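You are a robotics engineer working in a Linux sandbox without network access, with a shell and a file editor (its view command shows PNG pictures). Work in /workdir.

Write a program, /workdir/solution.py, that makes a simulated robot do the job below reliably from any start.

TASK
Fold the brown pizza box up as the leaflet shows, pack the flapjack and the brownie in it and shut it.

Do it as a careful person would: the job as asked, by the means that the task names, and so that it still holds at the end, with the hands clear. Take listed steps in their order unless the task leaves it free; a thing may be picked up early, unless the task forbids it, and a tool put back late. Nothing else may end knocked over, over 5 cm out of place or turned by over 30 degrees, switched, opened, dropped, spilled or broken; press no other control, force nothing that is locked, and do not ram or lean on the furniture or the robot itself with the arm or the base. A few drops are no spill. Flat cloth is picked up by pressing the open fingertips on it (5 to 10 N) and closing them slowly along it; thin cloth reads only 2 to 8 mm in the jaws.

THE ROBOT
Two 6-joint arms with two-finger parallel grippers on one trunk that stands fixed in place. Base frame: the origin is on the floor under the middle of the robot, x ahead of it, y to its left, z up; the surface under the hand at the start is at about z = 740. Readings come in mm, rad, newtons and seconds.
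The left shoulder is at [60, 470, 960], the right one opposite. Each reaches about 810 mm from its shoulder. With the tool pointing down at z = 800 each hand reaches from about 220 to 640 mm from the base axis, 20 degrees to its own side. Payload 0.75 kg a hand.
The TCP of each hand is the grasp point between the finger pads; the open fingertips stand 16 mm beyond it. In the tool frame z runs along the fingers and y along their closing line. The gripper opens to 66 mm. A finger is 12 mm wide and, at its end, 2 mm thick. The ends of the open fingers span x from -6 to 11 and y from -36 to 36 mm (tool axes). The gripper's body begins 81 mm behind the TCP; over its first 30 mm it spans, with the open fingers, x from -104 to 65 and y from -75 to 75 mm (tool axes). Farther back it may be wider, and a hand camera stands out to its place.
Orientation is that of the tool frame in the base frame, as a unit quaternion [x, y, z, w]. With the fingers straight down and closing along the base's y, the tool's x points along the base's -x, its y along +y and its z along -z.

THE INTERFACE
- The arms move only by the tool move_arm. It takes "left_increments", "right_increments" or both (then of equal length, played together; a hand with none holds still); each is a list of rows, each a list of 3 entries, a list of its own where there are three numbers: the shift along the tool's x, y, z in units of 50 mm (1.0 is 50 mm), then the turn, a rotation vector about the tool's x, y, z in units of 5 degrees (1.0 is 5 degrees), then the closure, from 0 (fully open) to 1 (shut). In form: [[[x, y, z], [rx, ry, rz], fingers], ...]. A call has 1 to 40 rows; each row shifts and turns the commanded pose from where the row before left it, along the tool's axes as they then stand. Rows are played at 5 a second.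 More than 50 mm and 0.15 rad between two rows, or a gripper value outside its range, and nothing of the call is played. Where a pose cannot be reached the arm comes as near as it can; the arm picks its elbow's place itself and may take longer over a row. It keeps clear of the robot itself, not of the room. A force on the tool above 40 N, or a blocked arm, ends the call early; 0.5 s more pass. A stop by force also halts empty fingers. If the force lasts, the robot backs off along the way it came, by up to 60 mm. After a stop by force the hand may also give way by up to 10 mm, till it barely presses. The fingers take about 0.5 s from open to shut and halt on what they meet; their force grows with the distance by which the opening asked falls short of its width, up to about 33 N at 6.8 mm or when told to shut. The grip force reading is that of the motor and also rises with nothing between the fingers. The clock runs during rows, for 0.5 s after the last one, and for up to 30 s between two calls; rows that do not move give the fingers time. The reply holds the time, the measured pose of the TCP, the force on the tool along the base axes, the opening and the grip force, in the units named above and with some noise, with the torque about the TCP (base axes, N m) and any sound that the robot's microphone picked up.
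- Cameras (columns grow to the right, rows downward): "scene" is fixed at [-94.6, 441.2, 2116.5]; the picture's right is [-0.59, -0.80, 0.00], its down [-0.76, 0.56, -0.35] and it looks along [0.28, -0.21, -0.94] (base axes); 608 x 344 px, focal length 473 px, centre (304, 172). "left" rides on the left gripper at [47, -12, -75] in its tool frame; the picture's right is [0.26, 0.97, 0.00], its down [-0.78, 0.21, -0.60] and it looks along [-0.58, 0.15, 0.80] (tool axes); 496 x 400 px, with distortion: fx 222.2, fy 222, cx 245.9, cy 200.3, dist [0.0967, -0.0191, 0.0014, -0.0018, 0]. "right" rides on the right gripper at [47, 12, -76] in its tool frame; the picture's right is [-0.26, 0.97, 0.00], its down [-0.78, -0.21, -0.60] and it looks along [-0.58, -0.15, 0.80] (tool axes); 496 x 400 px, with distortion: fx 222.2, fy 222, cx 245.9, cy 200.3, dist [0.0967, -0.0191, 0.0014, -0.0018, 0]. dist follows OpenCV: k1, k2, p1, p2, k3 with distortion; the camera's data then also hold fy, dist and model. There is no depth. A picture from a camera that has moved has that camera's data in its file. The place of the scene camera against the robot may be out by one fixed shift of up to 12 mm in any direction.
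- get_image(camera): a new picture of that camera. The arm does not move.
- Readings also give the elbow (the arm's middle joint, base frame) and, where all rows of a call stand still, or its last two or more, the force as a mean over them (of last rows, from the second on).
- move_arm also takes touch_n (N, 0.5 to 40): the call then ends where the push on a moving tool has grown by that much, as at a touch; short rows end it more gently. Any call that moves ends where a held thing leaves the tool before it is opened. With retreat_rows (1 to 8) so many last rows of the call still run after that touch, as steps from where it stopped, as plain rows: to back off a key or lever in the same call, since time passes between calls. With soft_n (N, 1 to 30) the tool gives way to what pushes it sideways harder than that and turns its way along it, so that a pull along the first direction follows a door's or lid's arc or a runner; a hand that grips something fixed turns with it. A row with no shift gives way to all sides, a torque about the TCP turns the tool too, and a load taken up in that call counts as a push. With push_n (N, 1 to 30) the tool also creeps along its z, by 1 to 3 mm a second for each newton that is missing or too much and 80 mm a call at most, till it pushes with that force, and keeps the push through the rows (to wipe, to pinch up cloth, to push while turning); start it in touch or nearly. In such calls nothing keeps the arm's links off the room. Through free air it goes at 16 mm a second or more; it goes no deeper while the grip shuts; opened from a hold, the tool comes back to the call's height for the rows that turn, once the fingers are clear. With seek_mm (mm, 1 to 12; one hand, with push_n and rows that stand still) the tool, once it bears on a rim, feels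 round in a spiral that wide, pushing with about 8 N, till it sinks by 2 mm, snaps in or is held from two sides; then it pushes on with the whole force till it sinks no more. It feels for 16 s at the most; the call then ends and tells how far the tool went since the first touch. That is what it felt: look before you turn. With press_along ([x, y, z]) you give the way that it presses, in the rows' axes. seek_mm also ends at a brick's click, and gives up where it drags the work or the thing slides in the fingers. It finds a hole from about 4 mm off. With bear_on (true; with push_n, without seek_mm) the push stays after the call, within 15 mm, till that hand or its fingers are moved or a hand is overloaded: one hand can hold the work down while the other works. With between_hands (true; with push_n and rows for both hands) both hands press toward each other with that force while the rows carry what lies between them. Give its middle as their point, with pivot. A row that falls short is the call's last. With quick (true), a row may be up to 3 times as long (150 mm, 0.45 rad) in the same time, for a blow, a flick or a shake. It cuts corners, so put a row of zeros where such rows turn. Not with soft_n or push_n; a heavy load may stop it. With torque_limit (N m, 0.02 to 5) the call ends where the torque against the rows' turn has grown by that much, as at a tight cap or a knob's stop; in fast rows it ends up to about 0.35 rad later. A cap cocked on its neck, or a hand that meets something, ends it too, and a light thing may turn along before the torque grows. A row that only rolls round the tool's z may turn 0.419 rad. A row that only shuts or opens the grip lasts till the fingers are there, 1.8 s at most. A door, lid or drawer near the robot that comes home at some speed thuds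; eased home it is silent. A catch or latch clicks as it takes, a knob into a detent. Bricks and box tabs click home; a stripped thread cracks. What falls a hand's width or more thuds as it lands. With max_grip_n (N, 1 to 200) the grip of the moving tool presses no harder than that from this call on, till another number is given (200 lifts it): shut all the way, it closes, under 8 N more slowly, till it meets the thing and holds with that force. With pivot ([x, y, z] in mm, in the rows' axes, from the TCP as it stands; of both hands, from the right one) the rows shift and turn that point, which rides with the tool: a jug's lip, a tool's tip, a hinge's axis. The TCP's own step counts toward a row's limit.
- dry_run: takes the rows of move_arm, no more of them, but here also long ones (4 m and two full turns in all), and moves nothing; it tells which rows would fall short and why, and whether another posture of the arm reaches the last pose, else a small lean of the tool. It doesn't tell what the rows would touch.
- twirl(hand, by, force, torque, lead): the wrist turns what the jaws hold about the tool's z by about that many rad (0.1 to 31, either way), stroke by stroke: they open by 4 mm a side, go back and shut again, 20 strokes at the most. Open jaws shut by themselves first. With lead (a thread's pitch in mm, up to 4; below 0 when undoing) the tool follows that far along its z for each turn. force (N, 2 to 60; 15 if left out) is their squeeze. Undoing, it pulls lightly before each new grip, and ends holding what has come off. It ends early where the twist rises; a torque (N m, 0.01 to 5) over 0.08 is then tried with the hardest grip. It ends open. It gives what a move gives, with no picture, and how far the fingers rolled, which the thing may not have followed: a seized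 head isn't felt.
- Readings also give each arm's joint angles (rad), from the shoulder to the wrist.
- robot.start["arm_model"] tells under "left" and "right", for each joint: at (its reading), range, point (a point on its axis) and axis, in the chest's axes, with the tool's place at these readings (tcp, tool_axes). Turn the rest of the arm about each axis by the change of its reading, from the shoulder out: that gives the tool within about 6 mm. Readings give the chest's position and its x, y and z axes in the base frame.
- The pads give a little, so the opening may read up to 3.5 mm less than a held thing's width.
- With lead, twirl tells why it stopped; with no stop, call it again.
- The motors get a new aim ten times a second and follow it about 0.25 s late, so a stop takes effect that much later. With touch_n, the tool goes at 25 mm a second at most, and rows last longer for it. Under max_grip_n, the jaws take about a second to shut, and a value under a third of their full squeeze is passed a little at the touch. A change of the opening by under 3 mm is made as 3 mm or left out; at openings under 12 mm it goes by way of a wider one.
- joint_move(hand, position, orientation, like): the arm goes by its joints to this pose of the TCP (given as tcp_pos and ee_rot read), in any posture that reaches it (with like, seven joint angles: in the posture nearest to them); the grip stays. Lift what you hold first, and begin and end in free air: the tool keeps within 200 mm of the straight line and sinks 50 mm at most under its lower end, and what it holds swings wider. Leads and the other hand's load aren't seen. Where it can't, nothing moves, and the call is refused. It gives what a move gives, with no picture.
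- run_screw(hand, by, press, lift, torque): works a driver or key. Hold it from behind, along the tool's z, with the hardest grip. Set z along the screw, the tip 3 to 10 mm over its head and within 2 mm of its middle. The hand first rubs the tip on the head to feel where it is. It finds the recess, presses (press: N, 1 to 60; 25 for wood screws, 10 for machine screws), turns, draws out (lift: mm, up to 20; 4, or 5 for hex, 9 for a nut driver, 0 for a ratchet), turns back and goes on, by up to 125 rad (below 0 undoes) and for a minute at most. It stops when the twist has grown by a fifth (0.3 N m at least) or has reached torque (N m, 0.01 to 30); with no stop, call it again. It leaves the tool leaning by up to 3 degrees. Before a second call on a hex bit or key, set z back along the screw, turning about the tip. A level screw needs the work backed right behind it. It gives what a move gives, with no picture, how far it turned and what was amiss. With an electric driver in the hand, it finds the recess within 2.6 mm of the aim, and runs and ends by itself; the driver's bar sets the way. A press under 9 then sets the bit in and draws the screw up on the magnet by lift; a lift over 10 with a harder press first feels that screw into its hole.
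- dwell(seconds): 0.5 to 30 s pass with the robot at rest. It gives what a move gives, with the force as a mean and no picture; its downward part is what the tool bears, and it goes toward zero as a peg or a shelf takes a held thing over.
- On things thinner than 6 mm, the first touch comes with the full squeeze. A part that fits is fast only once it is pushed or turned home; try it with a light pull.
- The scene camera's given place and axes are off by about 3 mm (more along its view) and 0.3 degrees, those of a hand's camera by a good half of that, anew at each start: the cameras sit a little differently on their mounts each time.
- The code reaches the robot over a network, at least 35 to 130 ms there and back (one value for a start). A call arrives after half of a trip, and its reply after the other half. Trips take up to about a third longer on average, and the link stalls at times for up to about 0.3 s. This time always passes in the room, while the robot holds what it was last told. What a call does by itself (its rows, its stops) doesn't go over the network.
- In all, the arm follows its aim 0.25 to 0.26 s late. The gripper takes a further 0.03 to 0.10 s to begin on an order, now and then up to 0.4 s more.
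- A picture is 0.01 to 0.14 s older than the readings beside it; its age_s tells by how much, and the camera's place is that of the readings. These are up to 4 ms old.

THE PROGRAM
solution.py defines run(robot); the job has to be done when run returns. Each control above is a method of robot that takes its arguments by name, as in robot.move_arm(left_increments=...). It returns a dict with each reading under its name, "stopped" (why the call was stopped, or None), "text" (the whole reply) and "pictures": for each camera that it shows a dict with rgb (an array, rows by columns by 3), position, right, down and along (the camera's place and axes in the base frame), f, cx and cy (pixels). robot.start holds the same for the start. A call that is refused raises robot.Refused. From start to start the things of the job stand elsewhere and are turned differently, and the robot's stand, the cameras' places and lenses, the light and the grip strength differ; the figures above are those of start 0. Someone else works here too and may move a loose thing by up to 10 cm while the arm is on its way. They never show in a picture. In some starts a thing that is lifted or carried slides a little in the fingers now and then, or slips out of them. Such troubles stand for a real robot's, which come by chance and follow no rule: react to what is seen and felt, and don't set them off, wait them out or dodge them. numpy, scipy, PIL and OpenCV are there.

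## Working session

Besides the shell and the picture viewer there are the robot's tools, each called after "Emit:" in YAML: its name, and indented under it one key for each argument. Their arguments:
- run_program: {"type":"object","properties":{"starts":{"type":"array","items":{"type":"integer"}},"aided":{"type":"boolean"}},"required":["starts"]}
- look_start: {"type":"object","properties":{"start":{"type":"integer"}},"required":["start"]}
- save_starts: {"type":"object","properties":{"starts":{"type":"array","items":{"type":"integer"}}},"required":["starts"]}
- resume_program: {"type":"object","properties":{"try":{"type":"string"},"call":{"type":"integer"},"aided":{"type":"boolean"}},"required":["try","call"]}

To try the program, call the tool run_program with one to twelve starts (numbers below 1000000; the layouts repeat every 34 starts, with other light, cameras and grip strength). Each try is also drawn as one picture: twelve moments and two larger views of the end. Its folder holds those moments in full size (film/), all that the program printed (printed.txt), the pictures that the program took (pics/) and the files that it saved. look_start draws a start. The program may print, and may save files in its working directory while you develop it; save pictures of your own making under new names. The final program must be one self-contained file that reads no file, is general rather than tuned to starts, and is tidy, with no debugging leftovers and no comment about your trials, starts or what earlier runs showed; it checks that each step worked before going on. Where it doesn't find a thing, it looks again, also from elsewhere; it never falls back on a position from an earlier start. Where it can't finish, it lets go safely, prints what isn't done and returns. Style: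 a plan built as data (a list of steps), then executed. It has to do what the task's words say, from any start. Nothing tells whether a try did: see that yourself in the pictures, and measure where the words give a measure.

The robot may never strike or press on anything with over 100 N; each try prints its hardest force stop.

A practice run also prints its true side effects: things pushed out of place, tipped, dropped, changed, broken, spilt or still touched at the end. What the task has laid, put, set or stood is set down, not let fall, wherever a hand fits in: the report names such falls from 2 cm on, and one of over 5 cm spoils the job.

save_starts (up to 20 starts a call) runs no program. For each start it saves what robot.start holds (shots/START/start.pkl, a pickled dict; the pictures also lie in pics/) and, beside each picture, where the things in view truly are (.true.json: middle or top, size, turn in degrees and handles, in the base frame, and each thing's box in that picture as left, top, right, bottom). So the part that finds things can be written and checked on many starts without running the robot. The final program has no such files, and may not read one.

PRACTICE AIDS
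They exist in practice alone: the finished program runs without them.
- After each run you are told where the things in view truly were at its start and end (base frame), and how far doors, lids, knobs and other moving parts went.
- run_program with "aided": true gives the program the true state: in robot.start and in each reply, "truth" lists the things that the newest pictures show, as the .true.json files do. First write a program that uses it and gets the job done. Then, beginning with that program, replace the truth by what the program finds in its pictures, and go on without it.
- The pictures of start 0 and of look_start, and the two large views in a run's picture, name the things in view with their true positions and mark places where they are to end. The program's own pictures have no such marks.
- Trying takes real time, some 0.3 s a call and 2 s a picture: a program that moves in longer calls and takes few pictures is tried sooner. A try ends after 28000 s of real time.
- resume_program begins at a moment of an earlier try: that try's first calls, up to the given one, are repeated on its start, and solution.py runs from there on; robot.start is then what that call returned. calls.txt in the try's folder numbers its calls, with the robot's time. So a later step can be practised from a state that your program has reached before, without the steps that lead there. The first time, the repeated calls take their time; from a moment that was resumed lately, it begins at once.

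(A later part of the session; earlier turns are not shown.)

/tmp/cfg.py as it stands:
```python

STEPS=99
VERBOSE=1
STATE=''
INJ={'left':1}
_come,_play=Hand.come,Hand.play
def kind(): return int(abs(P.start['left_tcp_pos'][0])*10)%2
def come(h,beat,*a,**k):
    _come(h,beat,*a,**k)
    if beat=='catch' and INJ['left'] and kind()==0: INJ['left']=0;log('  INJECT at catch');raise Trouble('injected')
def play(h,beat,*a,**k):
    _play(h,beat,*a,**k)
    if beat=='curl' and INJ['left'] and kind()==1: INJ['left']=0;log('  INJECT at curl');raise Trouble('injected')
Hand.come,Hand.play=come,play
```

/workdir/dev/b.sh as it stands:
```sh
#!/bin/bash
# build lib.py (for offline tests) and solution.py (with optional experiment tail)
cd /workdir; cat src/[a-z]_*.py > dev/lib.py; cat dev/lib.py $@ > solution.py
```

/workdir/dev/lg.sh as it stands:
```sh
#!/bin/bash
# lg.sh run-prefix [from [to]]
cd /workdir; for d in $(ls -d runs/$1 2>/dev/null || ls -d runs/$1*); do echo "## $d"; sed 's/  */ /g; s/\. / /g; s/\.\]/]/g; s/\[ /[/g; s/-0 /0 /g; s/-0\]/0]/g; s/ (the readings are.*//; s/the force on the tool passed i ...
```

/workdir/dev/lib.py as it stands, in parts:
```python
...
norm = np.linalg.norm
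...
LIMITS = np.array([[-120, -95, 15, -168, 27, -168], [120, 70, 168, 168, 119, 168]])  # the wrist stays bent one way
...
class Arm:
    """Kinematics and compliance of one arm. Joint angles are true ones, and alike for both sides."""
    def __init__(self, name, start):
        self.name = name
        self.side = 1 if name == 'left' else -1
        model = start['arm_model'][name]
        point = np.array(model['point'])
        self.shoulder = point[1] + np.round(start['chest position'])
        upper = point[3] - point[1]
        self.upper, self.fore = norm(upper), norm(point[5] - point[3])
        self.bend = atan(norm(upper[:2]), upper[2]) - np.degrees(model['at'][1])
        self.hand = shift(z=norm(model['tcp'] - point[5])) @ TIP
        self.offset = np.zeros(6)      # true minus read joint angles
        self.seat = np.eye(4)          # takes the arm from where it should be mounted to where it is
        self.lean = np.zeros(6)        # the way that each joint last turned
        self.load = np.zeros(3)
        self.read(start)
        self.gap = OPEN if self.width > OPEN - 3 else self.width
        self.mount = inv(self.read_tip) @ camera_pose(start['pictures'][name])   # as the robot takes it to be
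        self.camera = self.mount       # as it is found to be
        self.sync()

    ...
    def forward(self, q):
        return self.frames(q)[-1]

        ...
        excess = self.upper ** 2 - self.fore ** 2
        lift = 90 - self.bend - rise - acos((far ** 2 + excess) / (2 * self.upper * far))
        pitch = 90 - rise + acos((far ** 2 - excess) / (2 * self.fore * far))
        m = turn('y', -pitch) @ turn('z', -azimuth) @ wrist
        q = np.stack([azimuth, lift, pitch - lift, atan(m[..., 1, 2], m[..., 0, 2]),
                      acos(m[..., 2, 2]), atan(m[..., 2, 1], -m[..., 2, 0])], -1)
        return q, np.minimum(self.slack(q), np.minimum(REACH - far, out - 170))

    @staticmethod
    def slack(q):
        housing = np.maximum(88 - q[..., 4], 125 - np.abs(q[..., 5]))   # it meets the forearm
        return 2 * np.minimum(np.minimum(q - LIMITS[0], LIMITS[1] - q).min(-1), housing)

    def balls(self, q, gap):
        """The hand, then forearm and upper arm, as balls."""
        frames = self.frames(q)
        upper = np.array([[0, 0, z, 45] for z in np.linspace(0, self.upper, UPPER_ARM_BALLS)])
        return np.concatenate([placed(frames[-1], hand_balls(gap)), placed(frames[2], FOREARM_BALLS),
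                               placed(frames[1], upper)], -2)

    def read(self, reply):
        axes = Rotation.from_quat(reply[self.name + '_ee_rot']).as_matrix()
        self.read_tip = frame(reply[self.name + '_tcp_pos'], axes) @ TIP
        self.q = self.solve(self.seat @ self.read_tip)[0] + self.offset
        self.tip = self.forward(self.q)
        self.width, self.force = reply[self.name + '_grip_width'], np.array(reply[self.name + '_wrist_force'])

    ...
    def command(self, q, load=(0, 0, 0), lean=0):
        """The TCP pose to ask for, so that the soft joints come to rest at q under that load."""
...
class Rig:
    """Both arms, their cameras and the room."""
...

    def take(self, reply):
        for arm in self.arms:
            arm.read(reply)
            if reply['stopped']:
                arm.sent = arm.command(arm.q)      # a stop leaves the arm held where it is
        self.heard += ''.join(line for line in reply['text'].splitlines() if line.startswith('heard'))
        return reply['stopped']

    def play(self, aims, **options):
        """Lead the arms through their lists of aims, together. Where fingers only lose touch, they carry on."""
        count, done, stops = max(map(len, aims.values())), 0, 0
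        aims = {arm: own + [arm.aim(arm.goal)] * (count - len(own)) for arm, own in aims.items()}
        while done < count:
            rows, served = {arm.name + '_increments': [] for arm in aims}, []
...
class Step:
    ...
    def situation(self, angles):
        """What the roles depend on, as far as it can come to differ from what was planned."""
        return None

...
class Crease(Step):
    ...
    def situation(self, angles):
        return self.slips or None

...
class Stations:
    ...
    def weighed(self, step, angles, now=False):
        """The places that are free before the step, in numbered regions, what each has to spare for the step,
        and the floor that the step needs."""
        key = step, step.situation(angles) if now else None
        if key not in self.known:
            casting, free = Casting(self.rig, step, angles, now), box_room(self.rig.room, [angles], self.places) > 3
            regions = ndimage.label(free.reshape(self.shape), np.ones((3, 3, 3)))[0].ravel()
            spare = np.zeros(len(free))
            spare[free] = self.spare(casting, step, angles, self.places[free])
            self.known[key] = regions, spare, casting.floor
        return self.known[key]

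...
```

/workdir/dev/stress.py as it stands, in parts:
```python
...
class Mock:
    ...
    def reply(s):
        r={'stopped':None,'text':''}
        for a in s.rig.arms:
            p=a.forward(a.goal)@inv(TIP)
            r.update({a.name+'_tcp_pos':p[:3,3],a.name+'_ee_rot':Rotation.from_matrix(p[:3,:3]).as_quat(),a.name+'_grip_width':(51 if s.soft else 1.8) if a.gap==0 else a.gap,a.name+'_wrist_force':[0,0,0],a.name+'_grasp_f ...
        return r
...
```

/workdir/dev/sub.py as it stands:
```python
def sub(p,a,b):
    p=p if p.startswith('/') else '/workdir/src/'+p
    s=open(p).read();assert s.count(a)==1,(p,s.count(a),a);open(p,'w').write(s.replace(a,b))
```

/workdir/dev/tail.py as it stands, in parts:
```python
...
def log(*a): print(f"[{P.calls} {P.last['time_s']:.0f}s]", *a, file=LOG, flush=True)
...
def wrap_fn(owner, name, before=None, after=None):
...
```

```bash
cd /workdir; cat src/k_bars.py
```

```text
# ---------------------------------------------------------------- handling the bars

BAR_GRIP = 4.0                         # well under what dents them
LIFT = 42.0
HANDY = 6.0                            # with this much to spare, a bar is within reach
# Held so lightly, a bar droops unless it is taken by its middle.
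GRIP_TILTS, GRIP_ROLLS = grid(range(-50, 51, 10), (0, 180)).T
GRIPS = shift(0, 6 * sin(GRIP_TILTS), 4 + 5 * sin(abs(GRIP_TILTS))) @ pointing(90, GRIP_TILTS, GRIP_ROLLS)
GRIP_COSTS = abs(GRIP_TILTS) / 12
ALL_GRIPS = slice(None)
PACKING_GRIPS = abs(GRIP_TILTS) <= 20  # these fit into the box
PLAIN_GRIPS = GRIP_TILTS % 20 == 0
# Where shut fingers may touch a bar to nudge it: frames whose x points the way that they go.
SIDE_CONTACTS = [turn('z', heading) @ shift(-26, along) for heading in (0, 180) for along in (-35, 0, 35)]
SIDE_CONTACTS += [turn('z', heading) @ shift(-62.5) for heading in (90, 270)]
TOP_CONTACTS = [shift(x, y, BAR.thickness) @ turn('z', heading)
                for x, y, heading in grid((-12, 12), (-42, 0, 42), range(0, 360, 45))]
TOP_TOUCH = 3.0                        # enough to draw a bar along, and well under what dents it
NUDGE_TILTS = np.array([0, 10, 20, 30, 38, 44, 50])
GYRATION = 56.0                        # how far from its middle the friction under a bar acts


def spare_at(rig, arm, poses, gap, bar):
    """How much an arm has to spare with its hand at each of the poses, where it may touch only that bar.
    With no bar given, the loose things do not count."""
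    spare = np.minimum(arm.solve(poses)[1], ENOUGH)
    able = spare > 0
    if able.any():
        balls = placed(poses[able], hand_balls(gap))
        loose = 2 * apart(balls, thinned(rig.room.loose_balls(bar), 12)) + 8 if bar else np.inf
        spare[able] = np.minimum(spare[able], np.minimum(rig.room.clearance(balls), loose).min(1))
    return spare


def grip_spare(rig, arm, bar, poses, grips=ALL_GRIPS):
    """For each pose of a bar and each grip, how much the arm has to spare in taking it or laying it down so."""
    hands = poses[..., None, :, :] @ GRIPS[grips]
    spare = np.minimum(*(spare_at(rig, arm, shift(z=z) @ hands, OPEN, bar) for z in (0, 50))) - GRIP_COSTS[grips]
    return np.minimum(spare, rig.room.clearance(placed(poses, BAR_BALLS)).min(-1, keepdims=True) + 18)


def ease(rig, poses, grips=PACKING_GRIPS):
    """How much an arm has to spare in reaching for a bar at each of the poses, in the best of these grips."""
    return np.max([grip_spare(rig, arm, None, poses, grips) for arm in rig.arms], (0, -1))


def bar_room(rig, bar, poses):
    """How much room a bar has on the table at each of the poses."""
    balls = placed(poses, BAR_BALLS)
    room = np.minimum(rig.room.clearance(balls, low=True), apart(balls, thinned(rig.room.loose_balls(bar), 12)) + 8)
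    return np.minimum(room, rig.room.support(balls[..., :3]) - 15).min(-1)


def settle(rig, arm, way):
    """Go to a waypoint, and tell the shift that makes up for how far off the fingers come to rest."""
    rig.go(arm, [replace(way, rest=1)])
    return shift(*(way.pose - arm.tip)[:3, 3].clip(-4, 4) / 2)


def check_bar(arm):
    if not arm.holds_bar:
        raise Trouble(f'the {arm.name} hand has no bar in it')


def take_bar(rig, arm, bar, grip):
    rig.travel_to(arm, shift(z=50) @ bar.pose @ grip, OPEN)
    rig.confirm(arm, bar)
    correction = settle(rig, arm, Way(shift(z=22) @ bar.pose @ grip))
    rig.confirm(arm, bar)
    pose = correction @ bar.pose @ grip
    rig.go(arm, [Way(shift(z=22) @ pose), Way(pose, pace=8)])
    rig.go(arm, [Way(pose, 0, rest=7)], max_grip_n=BAR_GRIP)
    check_bar(arm)
    rig.go(arm, [Way(shift(z=LIFT) @ pose, 0, pace=8)])
    check_bar(arm)


def lay_bar(rig, arm, bar, grip, target, height):
    """Carry the bar that is held to so high over its target, lower it, let go and rise again."""
    pose = target @ grip
    rig.travel_to(arm, shift(z=height) @ pose, 0, bar, grip)
    pose = settle(rig, arm, Way(shift(z=15) @ pose, 0, pace=12)) @ pose
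    check_bar(arm)
    rig.go(arm, [Way(pose, 0, pace=4, rest=1)])
    free = arm.width + 9
    rig.go(arm, [Way(pose, free, rest=4)])
    rig.room.put(bar, place_of(target))
    rig.go(arm, [Way(shift(z=max(height, 50)) @ pose, free, pace=12)], max_grip_n=FULL_GRIP)


def move_bar(rig, arm, bar, grip, target, height):
    """Take a bar to the target. If that fails while the bar is still held, it is laid back."""
    bar.lost = True
    take_bar(rig, arm, bar, grip)
    try:
        lay_bar(rig, arm, bar, grip, target, height)
    except Trouble:
        if arm.holds_bar:
            arm.sync()
            lay_bar(rig, arm, bar, grip, bar.pose, LIFT)
        else:
            bar.expect_place(place_of(arm.tip @ inv(grip)), 30, 30)
        raise


def hindrance(clashes):
    """How bad it is to be in the way of these needs: the sooner the worse."""
    return np.r_[100, .85 ** np.arange(1, len(clashes))] @ clashes


def bar_hindrance(bar, needs):
    return hindrance([bar.height > 0 or in_the_way(bar, *need) for need in needs])


def parking_spots(rig, bar, needs, most):
    """Poses for a bar and their merit. Best are those clear of all needs; of use are those that hinder less than
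    so much, and those from which an arm can take the bar on to one of these."""
    room = rig.room
    poses = on_table(*grid(range(-10, 790, 30), range(-610, 950, 30), range(0, 180, 30)).T)
    poses = poses[(room.support(poses[:, :3, 3]) > 55) & (cdist(poses[:, :3, 3], room.cut_off).min(1) > 90)]
    poses = poses[bar_room(rig, bar, poses) > 15]
    poses = poses[ease(rig, poses) > 2 * HANDY]
    gaps = np.array([bar_gap(poses[:, None], thinned(floor, 8), on_table(*places[::-2].T)).min(1)
                     for floor, places in needs])
    hinders = hindrance(gaps < BAR_GAP + 6)
    merit = np.where(hinders > 0, gaps[0].clip(0, 45) / 9 - 3 * hinders, 24 + gaps.min(0).clip(0, 65) / 5)
    merit = direct = np.where(hinders <= most, merit, -np.inf)
    for arm in () if bar.handed_on else rig.arms:
        spare = grip_spare(rig, arm, bar, poses, PLAIN_GRIPS)
        onward = np.where(spare > 8, direct[:, None], -np.inf).max(0, initial=-np.inf)
        merit = np.maximum(merit, np.where(spare > 10, onward + spare / 4, -np.inf).max(1) - 14)
    return poses[np.isfinite(merit)], merit[np.isfinite(merit)]


def parking_options(rig, bar, spots, merit):
    """Score, arm, grip and pose for laying a bar on one of the spots."""
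    for arm in rig.arms:
        pick = grip_spare(rig, arm, bar, bar.pose)
        for k, about in itertools.product(np.flatnonzero(pick > 0), (0, 180)):
            targets = spots @ turn('z', about)
            spare = np.minimum(grip_spare(rig, arm, bar, targets, [k])[:, 0], pick[k])
            far = norm((targets - bar.pose)[:, :3, 3], axis=1)
            turned = abs(wrap(atan(targets[:, 1, 0], targets[:, 0, 0]) - bar.state[2]))
            scores = merit - far / 120 - turned / 60 - np.maximum(14 - spare, 0) ** 2 / 20
            scores[(spare < 2) | (far + turned < 25)] = -np.inf
            best = np.argsort(-scores)[:6]
            yield from ((scores[n], arm, GRIPS[k], targets[n]) for n in best if scores[n] > -np.inf)


def park(rig, bar, needs, most=0):
    """Lay a bar aside, where it hinders the needs by so much at the most. Tells whether there was a place for it."""
    for _ in range(6):
        options = list(parking_options(rig, bar, *parking_spots(rig, bar, needs, most)))
        if not options:
            break
        _, arm, grip, target = max(options, key=lambda option: option[0])
        start, end = (arm.solve(shift(z=LIFT) @ pose @ grip)[0] for pose in (bar.pose, target))
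        if rig.route(arm, start, end, 0, bar, grip) is not None:
            move_bar(rig, arm, bar, grip, target, LIFT)
            rig.confirm(arm, bar)
            bar.lost, bar.handed_on = False, bar_hindrance(bar, needs) > most
            rig.go_home(arm)
            return True
        rig.room.cut_off.append(target[:3, 3])
    return False


def pushed(contact, far):
    """Where a bar gets to, in its own frame, when a finger goes so far along the x of a frame on its side."""
    pose = shift()
    for _ in range(int(far / 5)):
        lever = (pose @ contact - pose)[1::-1, 3] * [-1, 1] / GYRATION
        step = np.linalg.solve(np.eye(2) + np.outer(lever, lever), 5 * contact[:2, 0])
        pose = shift(*step) @ pose @ turn('z', np.degrees(lever @ step / GYRATION))
    return pose


def stroke(rig, arm, bar, contact, far):
    """The waypoints, in the bar's frame, by which shut fingers best go so far from a contact, and their merit.
    The fingers may lean differently at the two ends."""
    azimuth, roll, tilt = grid(range(0, 360, 20), range(0, 360, 90), NUDGE_TILTS).T
    hands = shift(z=5 * sin(tilt)) @ pointing(azimuth, tilt, roll)
    if contact[2, 3] > 0:
        along, load = np.array([0, 0, far, far]), -TOP_TOUCH * UP
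    else:
        overhang = 12 * np.tan(np.radians(tilt + 15)) * np.maximum(-cos(azimuth), 0)
        along, load, hands = np.array([-9, -9, far, far - 8]), 0 * UP, shift(-7 - overhang, 0, 4) @ hands
    points = contact @ shift(along, 0, np.array([45, 0, 0, 45]))
    poses = (points[:, None] @ hands).reshape(2, 2, -1, len(NUDGE_TILTS), 4, 4)
    spare = spare_at(rig, arm, bar.pose @ poses, 0, bar).min(1)
    merit = np.where(spare > -1, np.minimum(spare, 16) - NUDGE_TILTS / 8, -np.inf)
    k = merit.max(2).min(0).argmax()
    above, start, end, away = np.vstack([poses[n, :, k, merit[n, k].argmax()] for n in (0, 1)])
    ways = [Way(above, 0), Way(start, 0, load, pace=8, rest=1), Way(end, 0, load, pace=8), Way(away, 0, pace=8)]
    return merit.max(2)[:, k].min(), ways


def nudging_options(rig, bar, contacts):
    """Score, arm, waypoints and the bar's move for the strokes that make it easier to reach."""
    for contact, far in itertools.product(contacts, (30, 50, 70, 90)):
        moved = np.array([pushed(contact, part * far) for part in (0, .5, 1)])
        room = bar_room(rig, bar, bar.pose @ moved)
        reach = np.minimum([ease(rig, bar.pose @ moved, grips) for grips in (PACKING_GRIPS, ALL_GRIPS)], 16).mean(0)
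        if room[1:].min() >= min(10, room[0] - 3) and reach[-1] > reach[0] + 4:
            for arm in rig.arms:
                merit, ways = stroke(rig, arm, bar, contact, far)
                if merit > -np.inf:
                    yield merit + reach[-1] - far / 25, arm, ways, moved[-1]


def nudge(rig, bar, contacts):
    """Slide a bar that is hard to reach along the table by one of the contacts. Tells whether that could be done."""
    options = [] if ease(rig, bar.pose) > HANDY else list(nudging_options(rig, bar, contacts))
    if not options:
        return False
    _, arm, (above, *ways), move = max(options, key=lambda option: option[0])
    bar.lost = True
    rig.travel_to(arm, bar.pose @ above.pose, 0)
    rig.confirm(arm, bar)
    rig.go(arm, ways, bar.pose)
    bar.expect_place(place_of(bar.pose @ move), 12, 10)
    rig.go_home(arm)
    return True


def make_way(rig, bar, needs):
    """Do what can be done about a bar that is in the way of a need. Tells whether to choose the box's places anew."""
    hinders = bar_hindrance(bar, needs)
    if not hinders:
        return False
    if park(rig, bar, needs, hinders / 2) or bar.parking > PARKING and nudge(rig, bar, SIDE_CONTACTS):
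        bar.parking = 2 * PARKING
        return True
    bar.parking *= 3
    return bar.parking < 30 * PARKING


class Pack(Step):
    """Lay a bar across the base of the box."""
    order = ('put', 'leave')

    def __init__(self, bar, v, front):
        self.bar, self.slot = bar, shift(0, v, CARD) @ turn('z', 90)
        self.front = front             # the bar has to lie behind this line

    @property
    def title(self):
        return f'pack the {self.bar.name}'

    def situation(self, angles):
        return tuple(np.round(self.bar.state / 5))

    def make_ready(self, rig, later):
        """A bar that is hard to reach waits till the other is out of the way, and is then brought nearer."""
        box, spare = rig.room.box, ease(rig, self.bar.pose)
        if spare > HANDY:
            return False
        if isinstance(later[0], Pack) and ease(rig, later[0].bar.pose) > spare:
            self.bar, later[0].bar = later[0].bar, self.bar
            return True
        needs = [(floor_balls([box.angles]), box.state[None, :3])]
        return nudge(rig, self.bar, SIDE_CONTACTS) or park(rig, self.bar, needs) or nudge(rig, self.bar, TOP_CONTACTS)

    def parts(self, angles):
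        return [(self.packing(grip, cost, about) for grip, cost in zip(GRIPS, GRIP_COSTS) for about in (0, 180))]

    def packing(self, grip, cost, about):
        put, pick = self.slot @ turn('z', about) @ grip, self.bar.pose @ grip
        return Role({'put': [Way(shift(z=75) @ put, 0), Way(put, 0)], 'leave': [Way(shift(z=75) @ put, 60)]}, cost,
                    (shift(z=50) @ pick, pick))

    def perform(self, rig, hand):
        grip = inv(self.bar.pose) @ hand.role.pick[-1]
        move_bar(rig, hand.arm, self.bar, grip, rig.room.box.pose @ hand.role.beats['put'][-1].pose @ inv(grip), 75)

    def done(self, rig):
        room, bar = rig.room, self.bar
        for aside in ASIDE[:2]:
            if bar.lost:
                find_bar([rig.look_over(room.box.pose[:3, 3], aside)], room, bar)
        u, v, _ = apply(inv(room.box.pose) @ bar.pose, with_column(BAR.border[0], 0)).T
        if bar.lost or abs(u).max() > 90 or v.max() > 93 or v.min() < self.front:
            return False
        room.bars.remove(bar)
        return True
```

```bash
cd /workdir; dev/lg.sh 081 2>/dev/null | head -0; sed -n '/== 10 fold up the flap/,/== 11/p' runs/081_start21/log.txt | cut -c1-220 | head -70; echo ------; sed -n '/== 1 fold up the left wall/,/== 2/p' runs/081_start27/log.txt | cut -c1-220 | head -60
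```

```text
[295 856s] == 10 fold up the flap
[295 856s]   cast left spare 8 at [638.  34.  86.]
[297 862s]    r confirm err [-1.  6.  1.] rb:94/89 WT:63/80 
[298 865s]    r hold lag[-1. -1. -1.] F[-6.  2. 16.] w0  y=29
[300 867s]    held F[-5. -7. 27.] load[  0.   0. -21.] 
[302 872s]    l confirm err [-1.  6.  1.] rb:94/89 WT:63/80 
[303 875s]    l touch lag[3. 3. 1.] F[ 2.  1. 15.] w66  
[304 877s]    l push lag[ 2. -2.  1.] F[ 4. 15.  1.] w66  
[305 878s]   > left hand out of reach, approached as far as the arm can: row 1 (row 1: the arm would meet the other arm; short by 8.0 mm and 0.017 rad)
[305 878s]     finger [ 1. 50.] F[-14.   5.   2.] 
[305 878s]   TROUBLE in perform: the finger slipped off the edge 
[306 880s]   STOPPED stopped in row 4 (left hand): the force on the tool passed its limit at 42 N (the readings are from after the stop); the commanded pose is now the measured one
[306 880s]   > stops so far: 1, the hardest at 42 N
[306 880s]   TROUBLE in withdraw: stopped in row 4 (left hand): the force on the tool passed its limit at 42 N (the readings are from after the stop); the commanded pose is now the measured one 
[314 902s]   inspect err [-1.  5.  1.] rb:94/89 WT:63/80 | 
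[314 902s]   cast left spare 8 at [640.  35.  86.]
[316 910s]    r confirm err [-1.  7.  1.] rb:94/89 WT:63/80 
[317 914s]    r hold lag[-1.  2. -1.] F[-8.  4. 18.] w0  
[319 916s]    held F[-5. -7. 27.] load[  0.   0. -21.] 
[321 921s]    l confirm err [-1.  6.  1.] rb:94/89 WT:63/80 
[322 924s]    l touch lag[3. 2. 1.] F[ 1.  2. 17.] w66  
[323 926s]    l push lag[ 3. -2.  1.] F[ 4. 17.  1.] w66  x=642
[324 927s]   > left hand out of reach, approached as far as the arm can: row 3 (row 3: the arm would meet the other arm; short by 28.0 mm and 0.035 rad)
[324 927s]     finger [ 1. 50.] F[-18.   7.   2.] 
[324 927s]   TROUBLE in perform: the finger slipped off the edge 
[325 928s]   STOPPED stopped in row 4 (left hand): the force on the tool passed its limit at 44 N (the readings are from after the stop); the commanded pose is now the measured one
[325 928s]   > stops so far: 2, the hardest at 44 N
[325 928s]   TROUBLE in withdraw: stopped in row 4 (left hand): the force on the tool passed its limit at 44 N (the readings are from after the stop); the commanded pose is now the measured one y=31
[333 951s]   inspect err [-1.  5.  1.] rb:94/89 WT:63/80 | 
[333 951s]   slide [642.  36.  86.] -> [540. -30.  54.]
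[335 959s]    l confirm err [-1.  6.  0.] rb:94/89 WT:63/80 
[336 962s]    l take lag[ 4.  2. -7.] F[-1. -1. -1.] w2  y=36
[340 969s]    l leave lag[ 1. -1. -0.] F[-1. -1. -2.] w30  x=544 y=-29 yaw=53
[340 969s]   slid to [540. -30.  54.] 
[344 980s]   inspect err [-2.  6.  0.] rb:93/88 lb:92/89 FW:86/90 WT:63/80 | 
[344 980s]   cast left spare 13 at [541. -23.  53.]
[347 986s]    r confirm err [1. 4. 0.] rb:93/88 lb:92/89 FW:86/90 WT:63/80 
[348 989s]    r hold lag[ 1. -1.  1.] F[-9. -2. 19.] w0  
[351 993s]    held F[ 0.  1. 26.] load[  0.   0. -29.] 
[354 996s]    l confirm err [2. 7. 1.] rb:93/88 lb:92/89 FW:86/90 WT:63/80 
[355 999s]    l touch lag[0. 2. 2.] F[ 4.  7. 20.] w66  
[356 1001s]    l push lag[ 2. -1.  1.] F[ 0. 23.  2.] w66  
[357 1003s]     finger [53. 49.] F[-13.   9.  13.] FL=53
[358 1005s]    l reach lag[ 1.  0. -0.] F[-0.  2.  2.] w66  FL=28
[359 1011s]    l bend lag[ 1. -1. -0.] F[1. 4. 1.] w23  FL=109
[359 1011s]     finger [107.  38.] F[-3.  3.  1.] 
[360 1018s]     finger [109.  38.] F[-2.  3.  0.] 
[361 1021s]    l back lag[-1. -1.  1.] F[-0. -1. -1.] w44  FL=64
[362 1024s]    r let go lag[ 0. -1. -1.] F[-0.  1. -1.] w0  
[367 1037s]   inspect err [0. 5. 1.] rb:93/88 lb:92/89 FW:86/90 WT:63/80 rw:93/95 | 
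[367 1037s] == 11 raise the lid
------
[126 352s] == 1 fold up the left wall
[126 352s]   slide [358. 181.  56.] -> [480. -30. -25.]
[129 356s]    l confirm err [-1. -7.  0.]  
[130 359s]    l take lag[ 0.  4. -2.] F[ 0. -1. -2.] w2  x=359
[134 367s]    l leave lag[-0. -1.  0.] F[ 1. -0. -2.] w30  RS=91 x=451 y=41 yaw=16
[134 367s]   slid to [443.  34.  16.] 
[138 379s]   inspect err [-5. -5.  0.]  | 
[138 379s]   slide [445.  36.  16.] -> [480. -30. -25.]
[141 384s]    l confirm err [ -7. -11.   1.]  
[142 387s]    l take lag[-2.  2. -3.] F[ 2. -2. -2.] w2  x=444 y=40
[144 391s]    l leave lag[-1. -1.  0.] F[-0. -0. -1.] w30  x=479 y=-10 yaw=1
[144 391s]   slid to [475. -21.   1.] 
[148 404s]   inspect err [-3. -5.  0.]  | 
[148 404s]   slide [476. -15.   1.] -> [480. -30. -25.]
[150 408s]    r confirm err [-3. -4. -0.]  
[151 412s]    r take lag[-2.  0. -5.] F[ 5.  2. -2.] w2  RS=89
[154 417s]    r leave lag[ 2.  0. -0.] F[ 1. -0. -2.] w30  x=481 y=-23 yaw=-22
[154 417s]   slid to [479. -28. -22.] 
[158 429s]   inspect err [-3. -5.  0.]  | 
[158 429s]   cast left spare 8 at [478. -28. -22.]
[160 435s]    r confirm err [-3. -6.  0.]  
[161 438s]    r hold lag[0. 2. 2.] F[-1. -4. 17.] w0  x=483 y=-21
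[164 442s]    held F[ 5.  4. 27.] load[  0.   0. -35.] 
[166 446s]    l confirm err [-4. -5.  0.]  
[167 449s]    l touch lag[-0. -0.  3.] F[-11.   9.  22.] w66  
[168 451s]    l push lag[ 0. -0.  1.] F[-21.   4.   3.] w66  
[169 453s]     finger [28. 57.] F[-20.  14.   7.] LS=29
[170 455s]    l reach lag[-0. -1. -2.] F[-3.  1.  0.] w66  LS=8
[171 458s]   STOPPED stopped in row 13 (right hand): the force on the tool passed its limit at 40 N (the readings are from after the stop); the commanded pose is now the measured one
[171 458s]   > stops so far: 1, the hardest at 40 N
[171 458s]   TROUBLE in play: stopped in row 13 (right hand): the force on the tool passed its limit at 40 N (the readings are from after the stop); the commanded pose is now the measured one LS=33 x=488 y=-26
[179 482s]   inspect err [-3. -5.  0.] LS:27/22 | LS=22 x=491
[179 482s]   cast left spare 8 at [488. -32. -21.]
[181 488s]    r confirm err [-3. -6.  0.] LS:27/22 
[182 492s]    r hold lag[ 3. -1.  2.] F[-4. -8. 20.] w0  
[185 495s]    held F[ 5.  4. 28.] load[  0.   0. -31.] 
[187 499s]    l confirm err [-4. -5. -0.] LS:27/22 
[188 502s]    l reach lag[-0.  1. -1.] F[-3.  1.  1.] w66  
[189 507s]    l bend lag[-6. -3.  4.] F[-14.   5.  13.] w24  LS=147 lb=-27 lf=-27
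[189 507s]     finger [144.  43.] F[-11.  10.  13.] 
[190 508s]     finger [146.  43.] F[-10.   9.  13.] LS=149 lb=-36 lf=-36
[191 509s]     finger [150.  43.] F[-7.  4. 11.] LS=154 lb=-53 lf=-53
[192 510s]     finger [153.  42.] F[-6.  1. 10.] LS=158 lb=-66 lf=-66
[193 518s]     finger [154.  42.] F[-6.  2. 10.] lb=-70 lf=-70
[194 520s]    l back lag[ 1.  1. -1.] F[-1.  0. -2.] w44  LS=94 lb=-39 lf=-39
[195 523s]    r let go lag[ 5. -2.  0.] F[-0. -0. -1.] w0  y=-28
[200 541s]   inspect err [-3. -5.  0.] lb:-30/-39 lf:-30/-39 | 
[200 541s] == 2 fold in the right front ear
```

```bash
cd /workdir; grep -h "out of reach" runs/07*/log.txt runs/08*/log.txt 2>/dev/null | cut -c1-200 | head -30; grep -c "out of reach" runs/07*/log.txt runs/08*/log.txt | grep -v ":0"; echo; sed -n '300,312p' runs/081_start21/calls.txt | cut -c1-300; cat dev/tail.py | head -120
```

```text
[341 906s]   > right hand out of reach, approached as far as the arm can: row 5 (row 5: the arm would meet the robot's body; short by 7.0 mm and 0.0 rad)
[305 878s]   > left hand out of reach, approached as far as the arm can: row 1 (row 1: the arm would meet the other arm; short by 8.0 mm and 0.017 rad)
[324 927s]   > left hand out of reach, approached as far as the arm can: row 3 (row 3: the arm would meet the other arm; short by 28.0 mm and 0.035 rad)
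runs/081_start18/log.txt:1
runs/081_start21/log.txt:2

300 867.4 s move_arm
301 872.4 s move_arm
302 872.5 s get_image
303 875.2 s move_arm
304 877.2 s move_arm
305 878.0 s move_arm
306 879.5 s move_arm
307 880.7 s move_arm
308 882.9 s move_arm
309 885.1 s move_arm
310 890.2 s move_arm
311 894.1 s move_arm
312 897.8 s move_arm


# ======================================================== development only
import pickle, base64, time, traceback, io
np.set_printoptions(precision=0, suppress=True, linewidth=200)
LOG = open('log.txt', 'w')
REF = {'': (0, 0), 'right side': (86.5, 0), 'left side': (-86.5, 0), 'back wall': (0, 91.5), 'front wall': (0, -91.5)}
SHORT = {'right side': 'RS', 'left side': 'LS', 'right back ear': 'rb', 'left back ear': 'lb', 'right front ear': 'rf', 'left front ear': 'lf', 'front wall': 'FW', 'wall top': 'WT', 'inner wall': 'IW', 'back wall': 'BW', 'lid': 'LID', 'lid flap': 'FL', 'right lid wing': 'rw', 'left lid wing': 'lw'}
MINE = {'right wall': 'RS', 'left wall': 'LS', 'flap': 'FL', 'right wing': 'rw', 'left wing': 'lw'}
class Proxy:
    def __init__(s, robot, calls=0):
        s.robot, s.calls, s.last, s.start, s.truth, s.old = robot, calls, robot.start, robot.start, None, {}
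        s.known, s.place, s.said = [], np.full(3, np.nan), []
    def __getattr__(s, name):
        def call(**kw):
            s.calls += 1
            reply = getattr(s.robot, name)(**kw)
            s.last = {**s.last, **reply}
            if reply.get('truth'):
                s.truth = reply['truth']; place = true_place_now()
                if np.isfinite(place).all(): s.place = place
                s.truth = list({x['name']: x for x in s.known + reply['truth']}.values()); s.known = s.truth
            if reply.get('stopped'): log('  STOPPED', reply['stopped'])
            for line in reply.get('text', '').splitlines():
                if not line.startswith(('time', 'left_', 'right_', 'chest', 'stopped in', 'left joints allow', 'right joints allow')) and name != 'get_image' and line.strip() and line not in s.said: log('  >', line[:200]); s.said += [line] * ('heard' not in line)
            return reply
        return call
P = None
def log(*a): print(f"[{P.calls} {P.last['time_s']:.0f}s]", *a, file=LOG, flush=True)
def true_place(): return P.place
def true_place_now():
    t = {x['name'][16:]: x for x in P.truth or [] if x['name'].startswith('brown pizza box')}
    A = np.array([REF[k] for k in REF if k in t]); B = np.array([t[k].get('pivot', t[k]['centre'])[:2] for k in REF if k in t])
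    if len(A) < 2: return np.full(3, np.nan)
    a = A - A.mean(0); b = B - B.mean(0); ang = atan((a[:, 0] * b[:, 1] - a[:, 1] * b[:, 0]).sum(), (a * b).sum())
    return np.r_[B.mean(0) - turn('z', ang)[:2, :2] @ A.mean(0), ang]
def true_angles():
    t = {x['name'][16:]: x for x in P.truth or [] if x['name'].startswith('brown pizza box')}
    return {SHORT[k]: t[k]['now'] for k in SHORT if k in t}
def changes():
    now = true_angles(); now.update(zip(('x', 'y', 'yaw'), true_place()))
    for x in P.truth or []:
        if x['name'] in ('flapjack', 'brownie'): now.update({x['name'][0] + k: v for k, v in zip(('x', 'y', 'z', 'yaw', 'tilt'), [*x['centre'], x['yaw'], x['tilt']])})
        if x['name'] == 'brown pizza box': now['tilt'] = x['tilt']
    out = {k: v for k, v in now.items() if abs(v - P.old.get(k, 0)) > 1.5}
    P.old.update(out)
    return ' '.join(f'{k}={v:.0f}' for k, v in out.items())
def belief(rig):
    b = rig.room.box; t = true_angles(); mine = {MINE.get(k) or SHORT.get(k): v for k, v in b.angles.items()}
    if not t: return f'{b.state[:3]} ' + ' '.join(f'{k}={v:.0f}' for k, v in mine.items() if k and abs(v) > 3)
    return f'err {b.state[:3] - true_place()} ' + ' '.join(f'{k}:{mine[k]:.0f}/{v:.0f}' for k, v in t.items() if abs(mine[k] - v) > 2.5)
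def wrap_fn(owner, name, before=None, after=None):
    f = getattr(owner, name) if owner else globals()[name]
    def g(*a, **k):
        if before: before(*a, **k)
        try: r = f(*a, **k)
        except Trouble as t:
            if not getattr(t, 'logged', 0): log(f'  TROUBLE in {name}: {t}', changes()); t.logged = 1
            raise
        if after: after(r, *a, **k)
        return r
    setattr(owner, name, g) if owner else globals().__setitem__(name, g)
def force(arm): return np.array(P.last[arm.name + '_wrist_force'])
def after_play(r, h, beat, *a, **k):
    if VERBOSE: log(f'   {h.arm.name[0]} {beat} lag{h.lag} F{h.frame[:3, :3].T @ force(h.arm)} w{h.arm.width:.0f}', f'H{a[0].lag} {h.frame[:3, :3].T @ force(a[0].arm)}' if a and beat in ('flick', 'tuck', 'roll') else '', changes())
wrap_fn(Hand, 'play', after=after_play)
wrap_fn(Hand, 'come')
wrap_fn(Hand, 'hold_down', after=lambda r, h, *a, **k: VERBOSE and log(f'   held F{force(h.arm)} load{h.arm.load}', changes()))
wrap_fn(Crease, 'finger', after=lambda r, s, h: VERBOSE and log(f'    finger {np.array(r)} F{force(h.arm)}', changes()))
wrap_fn(Rig, 'confirm', after=lambda r, rig, arm, thing: VERBOSE and log(f'   {arm.name[0]} confirm', belief(rig) if thing.shape is BOX else thing.state[:3], changes()))
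wrap_fn(Rig, 'withdraw')
def before_sync(a):
    if hasattr(a, 'sent'):
        v = to_vector(inv(a.sent) @ a.command(a.q, lean=a.lean))
        if norm(v[:3]) > 9: log('   sync', a.name, v)
wrap_fn(Arm, 'sync', before=before_sync)
wrap_fn(None, 'inspect', after=lambda r, rig, *a, **k: log('  inspect', belief(rig), '|', changes()))
wrap_fn(None, 'seek_bar', after=lambda r, rig, bar, *a: log('  seek_bar', bar.state[:3], changes()))
wrap_fn(None, 'seek_box', before=lambda *a: log('  seek_box'))
wrap_fn(None, 'park', after=lambda r, rig, bar, *s: log('  park at' if r else '  cannot-park', bar.state[:3], bar.handed_on, changes()))
wrap_fn(None, 'nudge', after=lambda r, rig, bar, c: r and log('  nudge to', bar.state[:3], len(c), changes()))
wrap_fn(None, 'take_bar', after=lambda r, rig, arm, *a: log(f'  took w{arm.width} f{P.last[arm.name + "_grasp_force"]}', changes()))
wrap_fn(None, 'lay_bar', after=lambda r, rig, arm, *a: log('  laid', changes()))
wrap_fn(Slide, 'along', before=lambda s, rig, path: log('  slide', path[0], '->', path[-1]), after=lambda r, s, rig, path: log('  slid to', rig.room.box.state[:3], changes()))
wrap_fn(None, 'prepare', after=lambda c, rig, st, steps: log(f'  cast {c.arm.name} spare {c.spare:.0f} at', rig.room.box.state[:3]))
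for cls in (Crease, Ear, RaiseFront, RollFront, RaiseLid, Shut, Pack): wrap_fn(cls, 'perform')
def dump(rig, plan):
    def thing(t): return dict(vars(t), shape=t.shape is BOX)
    return dict(calls=P.calls, arms=[dict(vars(a)) for a in rig.arms], leaflet=rig.room.leaflet, box=thing(rig.room.box), bars=[thing(b) for b in rig.room.bars], left=len(plan), old=P.old)
def restore(d):
    def thing(v, t): vars(t).update({k: x for k, x in v.items() if k != 'shape'}); return t
    rig = Rig.__new__(Rig); rig.robot, rig.heard, rig.arms, rig.doubts = P, '', [], []
    for v in d['arms']:
        a = Arm.__new__(Arm); vars(a).update(v); rig.arms.append(a)
    rig.room = Room([a.shoulder for a in rig.arms]); rig.room.leaflet = d['leaflet']; rig.room.box = thing(d['box'], Thing(BOX, (0, 0, 0)))
    rig.room.bars = [thing(b, Bar(b['name'])) for b in d['bars']]; P.old = d['old']
    return rig, make_plan(*([Bar('flapjack'), Bar('brownie')] + rig.room.bars)[-2:])[-d['left']:]
def run(robot):
    global P
    d = pickle.loads(base64.b64decode(STATE)) if STATE else None
    P = Proxy(robot, d['calls'] if d else 0)
    try:
        if d: rig, plan = restore(d)
        else:
            rig = Rig(P); survey(rig, [Bar(n) for n in TINTS]); plan = make_plan(*rig.room.bars)
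            log('survey', belief(rig), [b.state[:3] for b in rig.room.bars], changes())
        stations = Stations(rig)
        for _ in range(STEPS):
            if not plan: log('ALL DONE'); break
            pickle.dump(dump(rig, plan), open(f'state{15 - len(plan)}.pkl', 'wb'))
            log(f'== {15 - len(plan)} {plan[0].title}')
            carry_out(rig, stations, plan); plan.pop(0)
        pickle.dump(dump(rig, plan), open(f'state{15 - len(plan)}.pkl', 'wb'))
    except Exception:
        print('FAILED', traceback.format_exc()[-700:], file=LOG, flush=True)
    P.get_image(camera='scene'); log('end', changes())
wrap_fn(None, 'check_bar', before=lambda arm: VERBOSE and log(f'    bar w{arm.width} f{P.last[arm.name + "_grasp_force"]}'))
```

```bash
cd /workdir; sed -n '/== 0 fold up the right wall/,/== 1 /p' runs/081_start27/log.txt | cut -c1-260 | head -60; ls runs/081_start27; grep -n "short" runs/079*/calls.txt | head
```

```text
[32 94s] == 0 fold up the right wall
[35 128s]    r confirm [465.  -4. -79.] 
[38 130s]    r confirm [470.  -4. -79.] 
[40 135s]     bar w50.4 f4.1
[41 136s]     bar w50.4 f4.2
[41 136s]   took w50.4 f4.2 fx=469 fy=-4 fz=785
[43 139s]     bar w50.4 f4.0
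[46 144s]   laid fx=438 fy=28 fz=748 fyaw=90
[48 144s]    r confirm [433.  22. -90.] 
[49 149s]   park at [433.  22. -90.] True 
[51 159s]    l confirm [432.  22. -90.] 
[53 160s]    l confirm [432.  22. -90.] 
[55 166s]     bar w50.5 f4.1
[56 167s]     bar w50.5 f3.2
[56 167s]   took w50.5 f3.2 fy=24 fz=793
[60 189s]     bar w50.5 f3.8
[63 194s]   laid fx=230 fy=801 fz=748
[65 194s]    l confirm [234. 799. -90.] 
[67 205s]   park at [234. 799. -90.] False 
[70 210s]    l confirm [563. 153. -42.] 
[72 212s]    l confirm [563. 153. -42.] 
[74 217s]     bar w46.9 f2.9
[75 219s]     bar w46.7 f3.7
[75 219s]   took w46.7 f3.7 by=159 bz=790
[78 238s]   STOPPED stopped in row 5 (left hand): the held thing left the tool; the commanded pose is now the measured one
[78 238s]   > heard: thud
[78 238s]   TROUBLE in lay_bar: stopped in row 5 (left hand): the held thing left the tool; the commanded pose is now the measured one bx=163 by=903 bz=748 byaw=-67
[85 256s]   inspect err [-4. -5.  0.]  | 
[89 268s]   seek_bar [167. 902. -67.] 
[89 268s]   slide [323. 265.  63.] -> [360. 180.  55.]
[92 273s]    l confirm err [ 0. -5.  1.]  
[93 276s]    l take lag[1. 1. 1.] F[-1.  5. 22.] w65  
[97 284s]    l leave lag[ 3. -1. -1.] F[ 1.  0. -2.] w66  x=364 y=189 yaw=55
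[97 284s]   slid to [360. 180.  55.] 
[101 293s]   inspect err [-4. -5.  0.]  | 
[101 293s]   cast left spare 11 at [360. 184.  56.]
[103 299s]    r confirm err [-4. -5.  0.]  
[104 302s]    r hold lag[ 4. -4.  3.] F[-8. -2. 17.] w0  y=191
[107 306s]    held F[ 3.  5. 27.] load[  0.   0. -32.] y=188
[110 309s]    l confirm err [-0. -6. -0.]  
[111 312s]    l touch lag[2. 3. 2.] F[ 1.  2. 15.] w66  
[112 314s]    l push lag[-1.  1. -0.] F[14. -2.  0.] w66  
[113 316s]     finger [45. 57.] F[10. 11.  7.] RS=45 x=362
[114 318s]    l reach lag[ 1.  2. -3.] F[-0. -0.  1.] w66  RS=18
[115 324s]    l bend lag[7. 2. 3.] F[ 3.  4. 14.] w22  RS=143 rb=-17 rf=-17
[115 324s]     finger [144.  42.] F[-1.  5. 14.] 
[116 325s]     finger [147.  42.] F[-0.  5. 14.] RS=146 rb=-26 rf=-26
[117 326s]     finger [149.  42.] F[ 2.  5. 15.] rb=-30 rf=-30
[118 327s]     finger [152.  42.] F[ 2.  4. 16.] RS=151 rb=-40 rf=-40
[119 335s]     finger [157.  42.] F[4. 1. 7.] RS=156 rb=-63 rf=-63
[120 337s]    l back lag[ 1.  0. -1.] F[ 1. -0. -1.] w44  RS=93 rb=-34 rf=-34
[121 340s]    r let go lag[ 3. -6.  1.] F[-0. -0. -2.] w0  y=186
[126 352s]   inspect err [-4. -5.  0.]  | 
[126 352s] == 1 fold up the left wall
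calls.txt
film
film.png
log.txt
pics
printed.txt
solution.py
state0.pkl
state1.pkl
state10.pkl
state11.pkl
state12.pkl
state13.pkl
state14.pkl
state15.pkl
state2.pkl
state3.pkl
state4.pkl
state5.pkl
state6.pkl
state7.pkl
state8.pkl
state9.pkl
```

```bash
cd /workdir; grep -rh "out of reach" runs/*/log.txt runs/*/printed.txt 2>/dev/null | cut -c1-330 | head -20; echo; sed -n '/== 9 fold up the left wing/,/== 10/p' runs/081_start18/log.txt | cut -c1-220 | head -40; cat dev/go.py
```

```text
[26 78s]   > right hand out of reach, approached as far as the arm can: row 4 (row 4: the arm would meet the robot's body; short by 7.0 mm and 0.105 rad)
[341 906s]   > right hand out of reach, approached as far as the arm can: row 5 (row 5: the arm would meet the robot's body; short by 7.0 mm and 0.0 rad)
[305 878s]   > left hand out of reach, approached as far as the arm can: row 1 (row 1: the arm would meet the other arm; short by 8.0 mm and 0.017 rad)
[324 927s]   > left hand out of reach, approached as far as the arm can: row 3 (row 3: the arm would meet the other arm; short by 28.0 mm and 0.035 rad)
TEXT 401.4 left hand out of reach, approached as far as the arm can: row 13 (row 13: the arm can't take that pose from this posture; short by 9.0 mm and 0.087 rad)
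TEXT 402.4 left hand out of reach, approached as far as the arm can: row 2 (row 2: the arm would meet the other arm; short by 16.0 mm and 0.017 rad)
TEXT 403.3 left hand out of reach, approached as far as the arm can: row 1 (row 1: the arm would meet the other arm; short by 4.0 mm and 0.0 rad)
TEXT 404.1 left hand out of reach, approached as far as the arm can: row 1 (row 1: the arm would meet the other arm; short by 10.0 mm and 0.017 rad)
TEXT 405.0 left hand out of reach, approached as far as the arm can: row 1 (row 1: the arm would meet the other arm; short by 10.0 mm and 0.017 rad)
TEXT 405.8 left hand out of reach, approached as far as the arm can: row 1 (row 1: the arm would meet the other arm; short by 10.0 mm and 0.017 rad)
TEXT 406.7 left hand out of reach, approached as far as the arm can: row 1 (row 1: the arm would meet the other arm; short by 10.0 mm and 0.017 rad)
TEXT 407.5 left hand out of reach, approached as far as the arm can: row 1 (row 1: the arm would meet the other arm; short by 22.0 mm and 0.052 rad)
TEXT 408.6 left hand out of reach, approached as far as the arm can: row 1 (row 1: the arm would meet the other arm; short by 30.0 mm and 0.017 rad)
TEXT 411.6 right hand out of reach, approached as far as the arm can: row 1 (row 1: the arm would meet the other arm; short by 10.0 mm and 0.0 rad)
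TEXT 436.1 right hand out of reach, approached as far as the arm can: row 1 (row 1: joint 2 at its end (1 is at the shoulder); short by 11.0 mm and 0.017 rad)
TEXT 598.2 left hand out of reach, approached as far as the arm can: row 5 (row 5: the arm would meet the other arm; short by 5.0 mm and 0.0 rad)

[333 890s] == 9 fold up the left wing
[333 890s]   cast right spare 5 at [428. -93.  11.]
[335 894s]    l confirm err [-4.  4.  0.] rb:92/88 WT:68/80 
[336 898s]    l hold lag[-0. -0.  0.] F[-5.  4. 17.] w0  
[338 900s]    held F[-5.  5. 26.] load[  0.   0. -22.] 
[340 905s]    r confirm err [-4.  3. -0.] rb:92/88 WT:68/80 
[341 906s]   > right hand out of reach, approached as far as the arm can: row 5 (row 5: the arm would meet the robot's body; short by 7.0 mm and 0.0 rad)
[341 906s]    r touch lag[-4. -6. 12.] F[-1. -1.  1.] w66  
[342 908s]    r push lag[ 62. -33.  31.] F[ 1.  1. -0.] w66  
[342 908s]   TROUBLE in perform: the finger rode over the edge 
[345 917s]    sync right [  4.  -5. -16.  -0.  -0.   1.]
[349 926s]   inspect err [-3.  3. -0.] rb:92/88 WT:68/80 | 
[349 926s]   cast right spare 5 at [429. -94.  11.]
[351 930s]    l confirm err [-5.  3. -0.] rb:92/88 WT:68/80 
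[352 933s]    l hold lag[-1. -0.  0.] F[-5.  6. 20.] w0  y=-98
[354 936s]    held F[-2.  3. 28.] load[  0.   0. -23.] 
[356 941s]    r confirm err [-4.  3. -0.] rb:92/88 WT:68/80 
[357 943s]    r touch lag[-0. -1.  1.] F[ -4. -12.  16.] w66  
[358 946s]    r push lag[ 2. -1.  1.] F[-17.  -5.   2.] w66  x=433
[359 947s]     finger [24. 50.] F[-16.  -7.   3.] lw=24
[360 949s]    r reach lag[ 0.  1. -0.] F[-3. -4.  0.] w66  lw=7
[361 955s]    r bend lag[-0.  3.  1.] F[-3. -1.  3.] w22  lw=154 x=431
[361 955s]     finger [154.  38.] F[-2. -2.  3.] 
[362 963s]     finger [155.  38.] F[-2. -1.  4.] 
[363 965s]    r back lag[1. 2. 0.] F[ 1.  1. -2.] w44  lw=92
[364 967s]    l let go lag[ 0.  1. -1.] F[-0.  0. -2.] w0  
[369 981s]   inspect err [-3.  3. -0.] rb:92/88 WT:68/80 | 
[369 981s] == 10 fold up the flap
"""go.py [steps] [verbose] [run_dir step] : build a development solution.py"""
import sys,subprocess,base64,pickle,glob
steps=int(sys.argv[1]) if len(sys.argv)>1 else 99
verbose=int(sys.argv[2]) if len(sys.argv)>2 else 1
state=''
if len(sys.argv)>4:
    d=sorted(glob.glob(f'/workdir/runs/{sys.argv[3]}*'),key=len)[0];raw=open(f'{d}/state{sys.argv[4]}.pkl','rb').read();state=base64.b64encode(raw).decode()
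    print('resume',d.split('/')[-1],'call',pickle.loads(raw)['calls'])
extra=open(sys.argv[5]).read() if len(sys.argv)>5 else ''
open('/tmp/cfg.py','w').write(f'\nSTEPS={steps}\nVERBOSE={verbose}\nSTATE={state!r}\n'+extra)
subprocess.run(['/workdir/dev/b.sh','dev/tail.py','/tmp/cfg.py'])
```

```bash
cd /workdir
cat > /tmp/ed.py <<'E'
from sub import sub
sub('b_arm.py', """        self.load = np.zeros(3)
        self.read(start)
""", """        self.load = np.zeros(3)
        self.balks = []                # postures at which the robot would not go on
        self.read(start)
""")
sub('b_arm.py', """    @staticmethod
    def slack(q):
        housing = np.maximum(88 - q[..., 4], 125 - np.abs(q[..., 5]))   # it meets the forearm
        return 2 * np.minimum(np.minimum(q - LIMITS[0], LIMITS[1] - q).min(-1), housing)
""", """    def slack(self, q):
        housing = np.maximum(88 - q[..., 4], 125 - np.abs(q[..., 5]))   # it meets the forearm
        balking = [norm(q - balk, axis=-1) / 4 - 4 for balk in self.balks]
        return 2 * np.min([np.minimum(q - LIMITS[0], LIMITS[1] - q).min(-1), housing, *balking], 0)
""")
sub('e_rig.py', """    def take(self, reply):
        for arm in self.arms:
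            arm.read(reply)
            if reply['stopped']:
                arm.sent = arm.command(arm.q)      # a stop leaves the arm held where it is
        self.heard += ''.join(line for line in reply['text'].splitlines() if line.startswith('heard'))
        return reply['stopped']
""", """    def take(self, reply):
        \"\"\"Note the readings, and give the reason if the call ended early.\"\"\"
        short = re.search(r'(\\w+) hand out of reach.*', reply['text'])
        for arm in self.arms:
            arm.read(reply)
            if reply['stopped']:
                arm.sent = arm.command(arm.q)      # a stop leaves the arm held where it is
            elif short:
                arm.sent = arm.command(arm.q, -arm.force)      # a row that falls short leaves it pressing
                arm.balks += [arm.q] * (arm.name == short[1])
        self.heard += ''.join(line for line in reply['text'].splitlines() if line.startswith('heard'))
        return reply['stopped'] or short and short[0]
""")
sub('h_plan.py', """        key = step, step.situation(angles) if now else None
""", """        key = step, step.situation(angles) if now else None, *(len(arm.balks) for arm in self.rig.arms)
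""")
E
./py /tmp/ed.py; grep -n "slack(" src/*.py dev/*.py | grep -v "dev/lib.py" | head -20
sed -i 's/a = Arm.__new__(Arm); vars(a).update(v); rig.arms.append(a)/a = Arm.__new__(Arm); a.balks = []; vars(a).update(v); rig.arms.append(a)/' dev/tail.py
grep -n "Arm.__new__" dev/*.py | grep -v lib.py
cat > /tmp/extra.py <<'E'

def after_take(r, rig, reply):
    if rig.watch > 0:
        rig.watch -= 1
        for a in rig.arms: log('     watch', a.name, 'off', (a.tip - a.forward(a.goal))[:3, 3], 'F', a.force)
    if r: rig.watch = 4
Rig.watch = 0
wrap_fn(Rig, 'take', after=after_take)
E
python3 dev/go.py 2 1 081_start21 10 /tmp/extra.py
```

```text
src/b_arm.py:117:        return q, np.minimum(self.slack(q), np.minimum(REACH - far, out - 170))
src/b_arm.py:119:    def slack(self, q):
src/e_rig.py:155:            return arm.slack(path).min() > slack and (self.room_for(arm, path, gap, *load) >= needed).all()
src/e_rig.py:158:        slack = min(0, arm.slack(start), arm.slack(target)) - 6
dev/solution_079.py:235:        return q, np.minimum(self.slack(q), np.minimum(REACH - far, out - 170))
dev/solution_079.py:238:    def slack(q):
dev/solution_079.py:973:            return arm.slack(path).min() > slack and (self.room_for(arm, path, gap, *load) >= needed).all()
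dev/solution_079.py:976:        slack = min(0, arm.slack(start), arm.slack(target)) - 6
dev/off.py:48:        a=Arm.__new__(Arm);vars(a).update(v);rig.arms.append(a)
dev/tail.py:94:        a = Arm.__new__(Arm); a.balks = []; vars(a).update(v); rig.arms.append(a)
resume 081_start21 call 295
```

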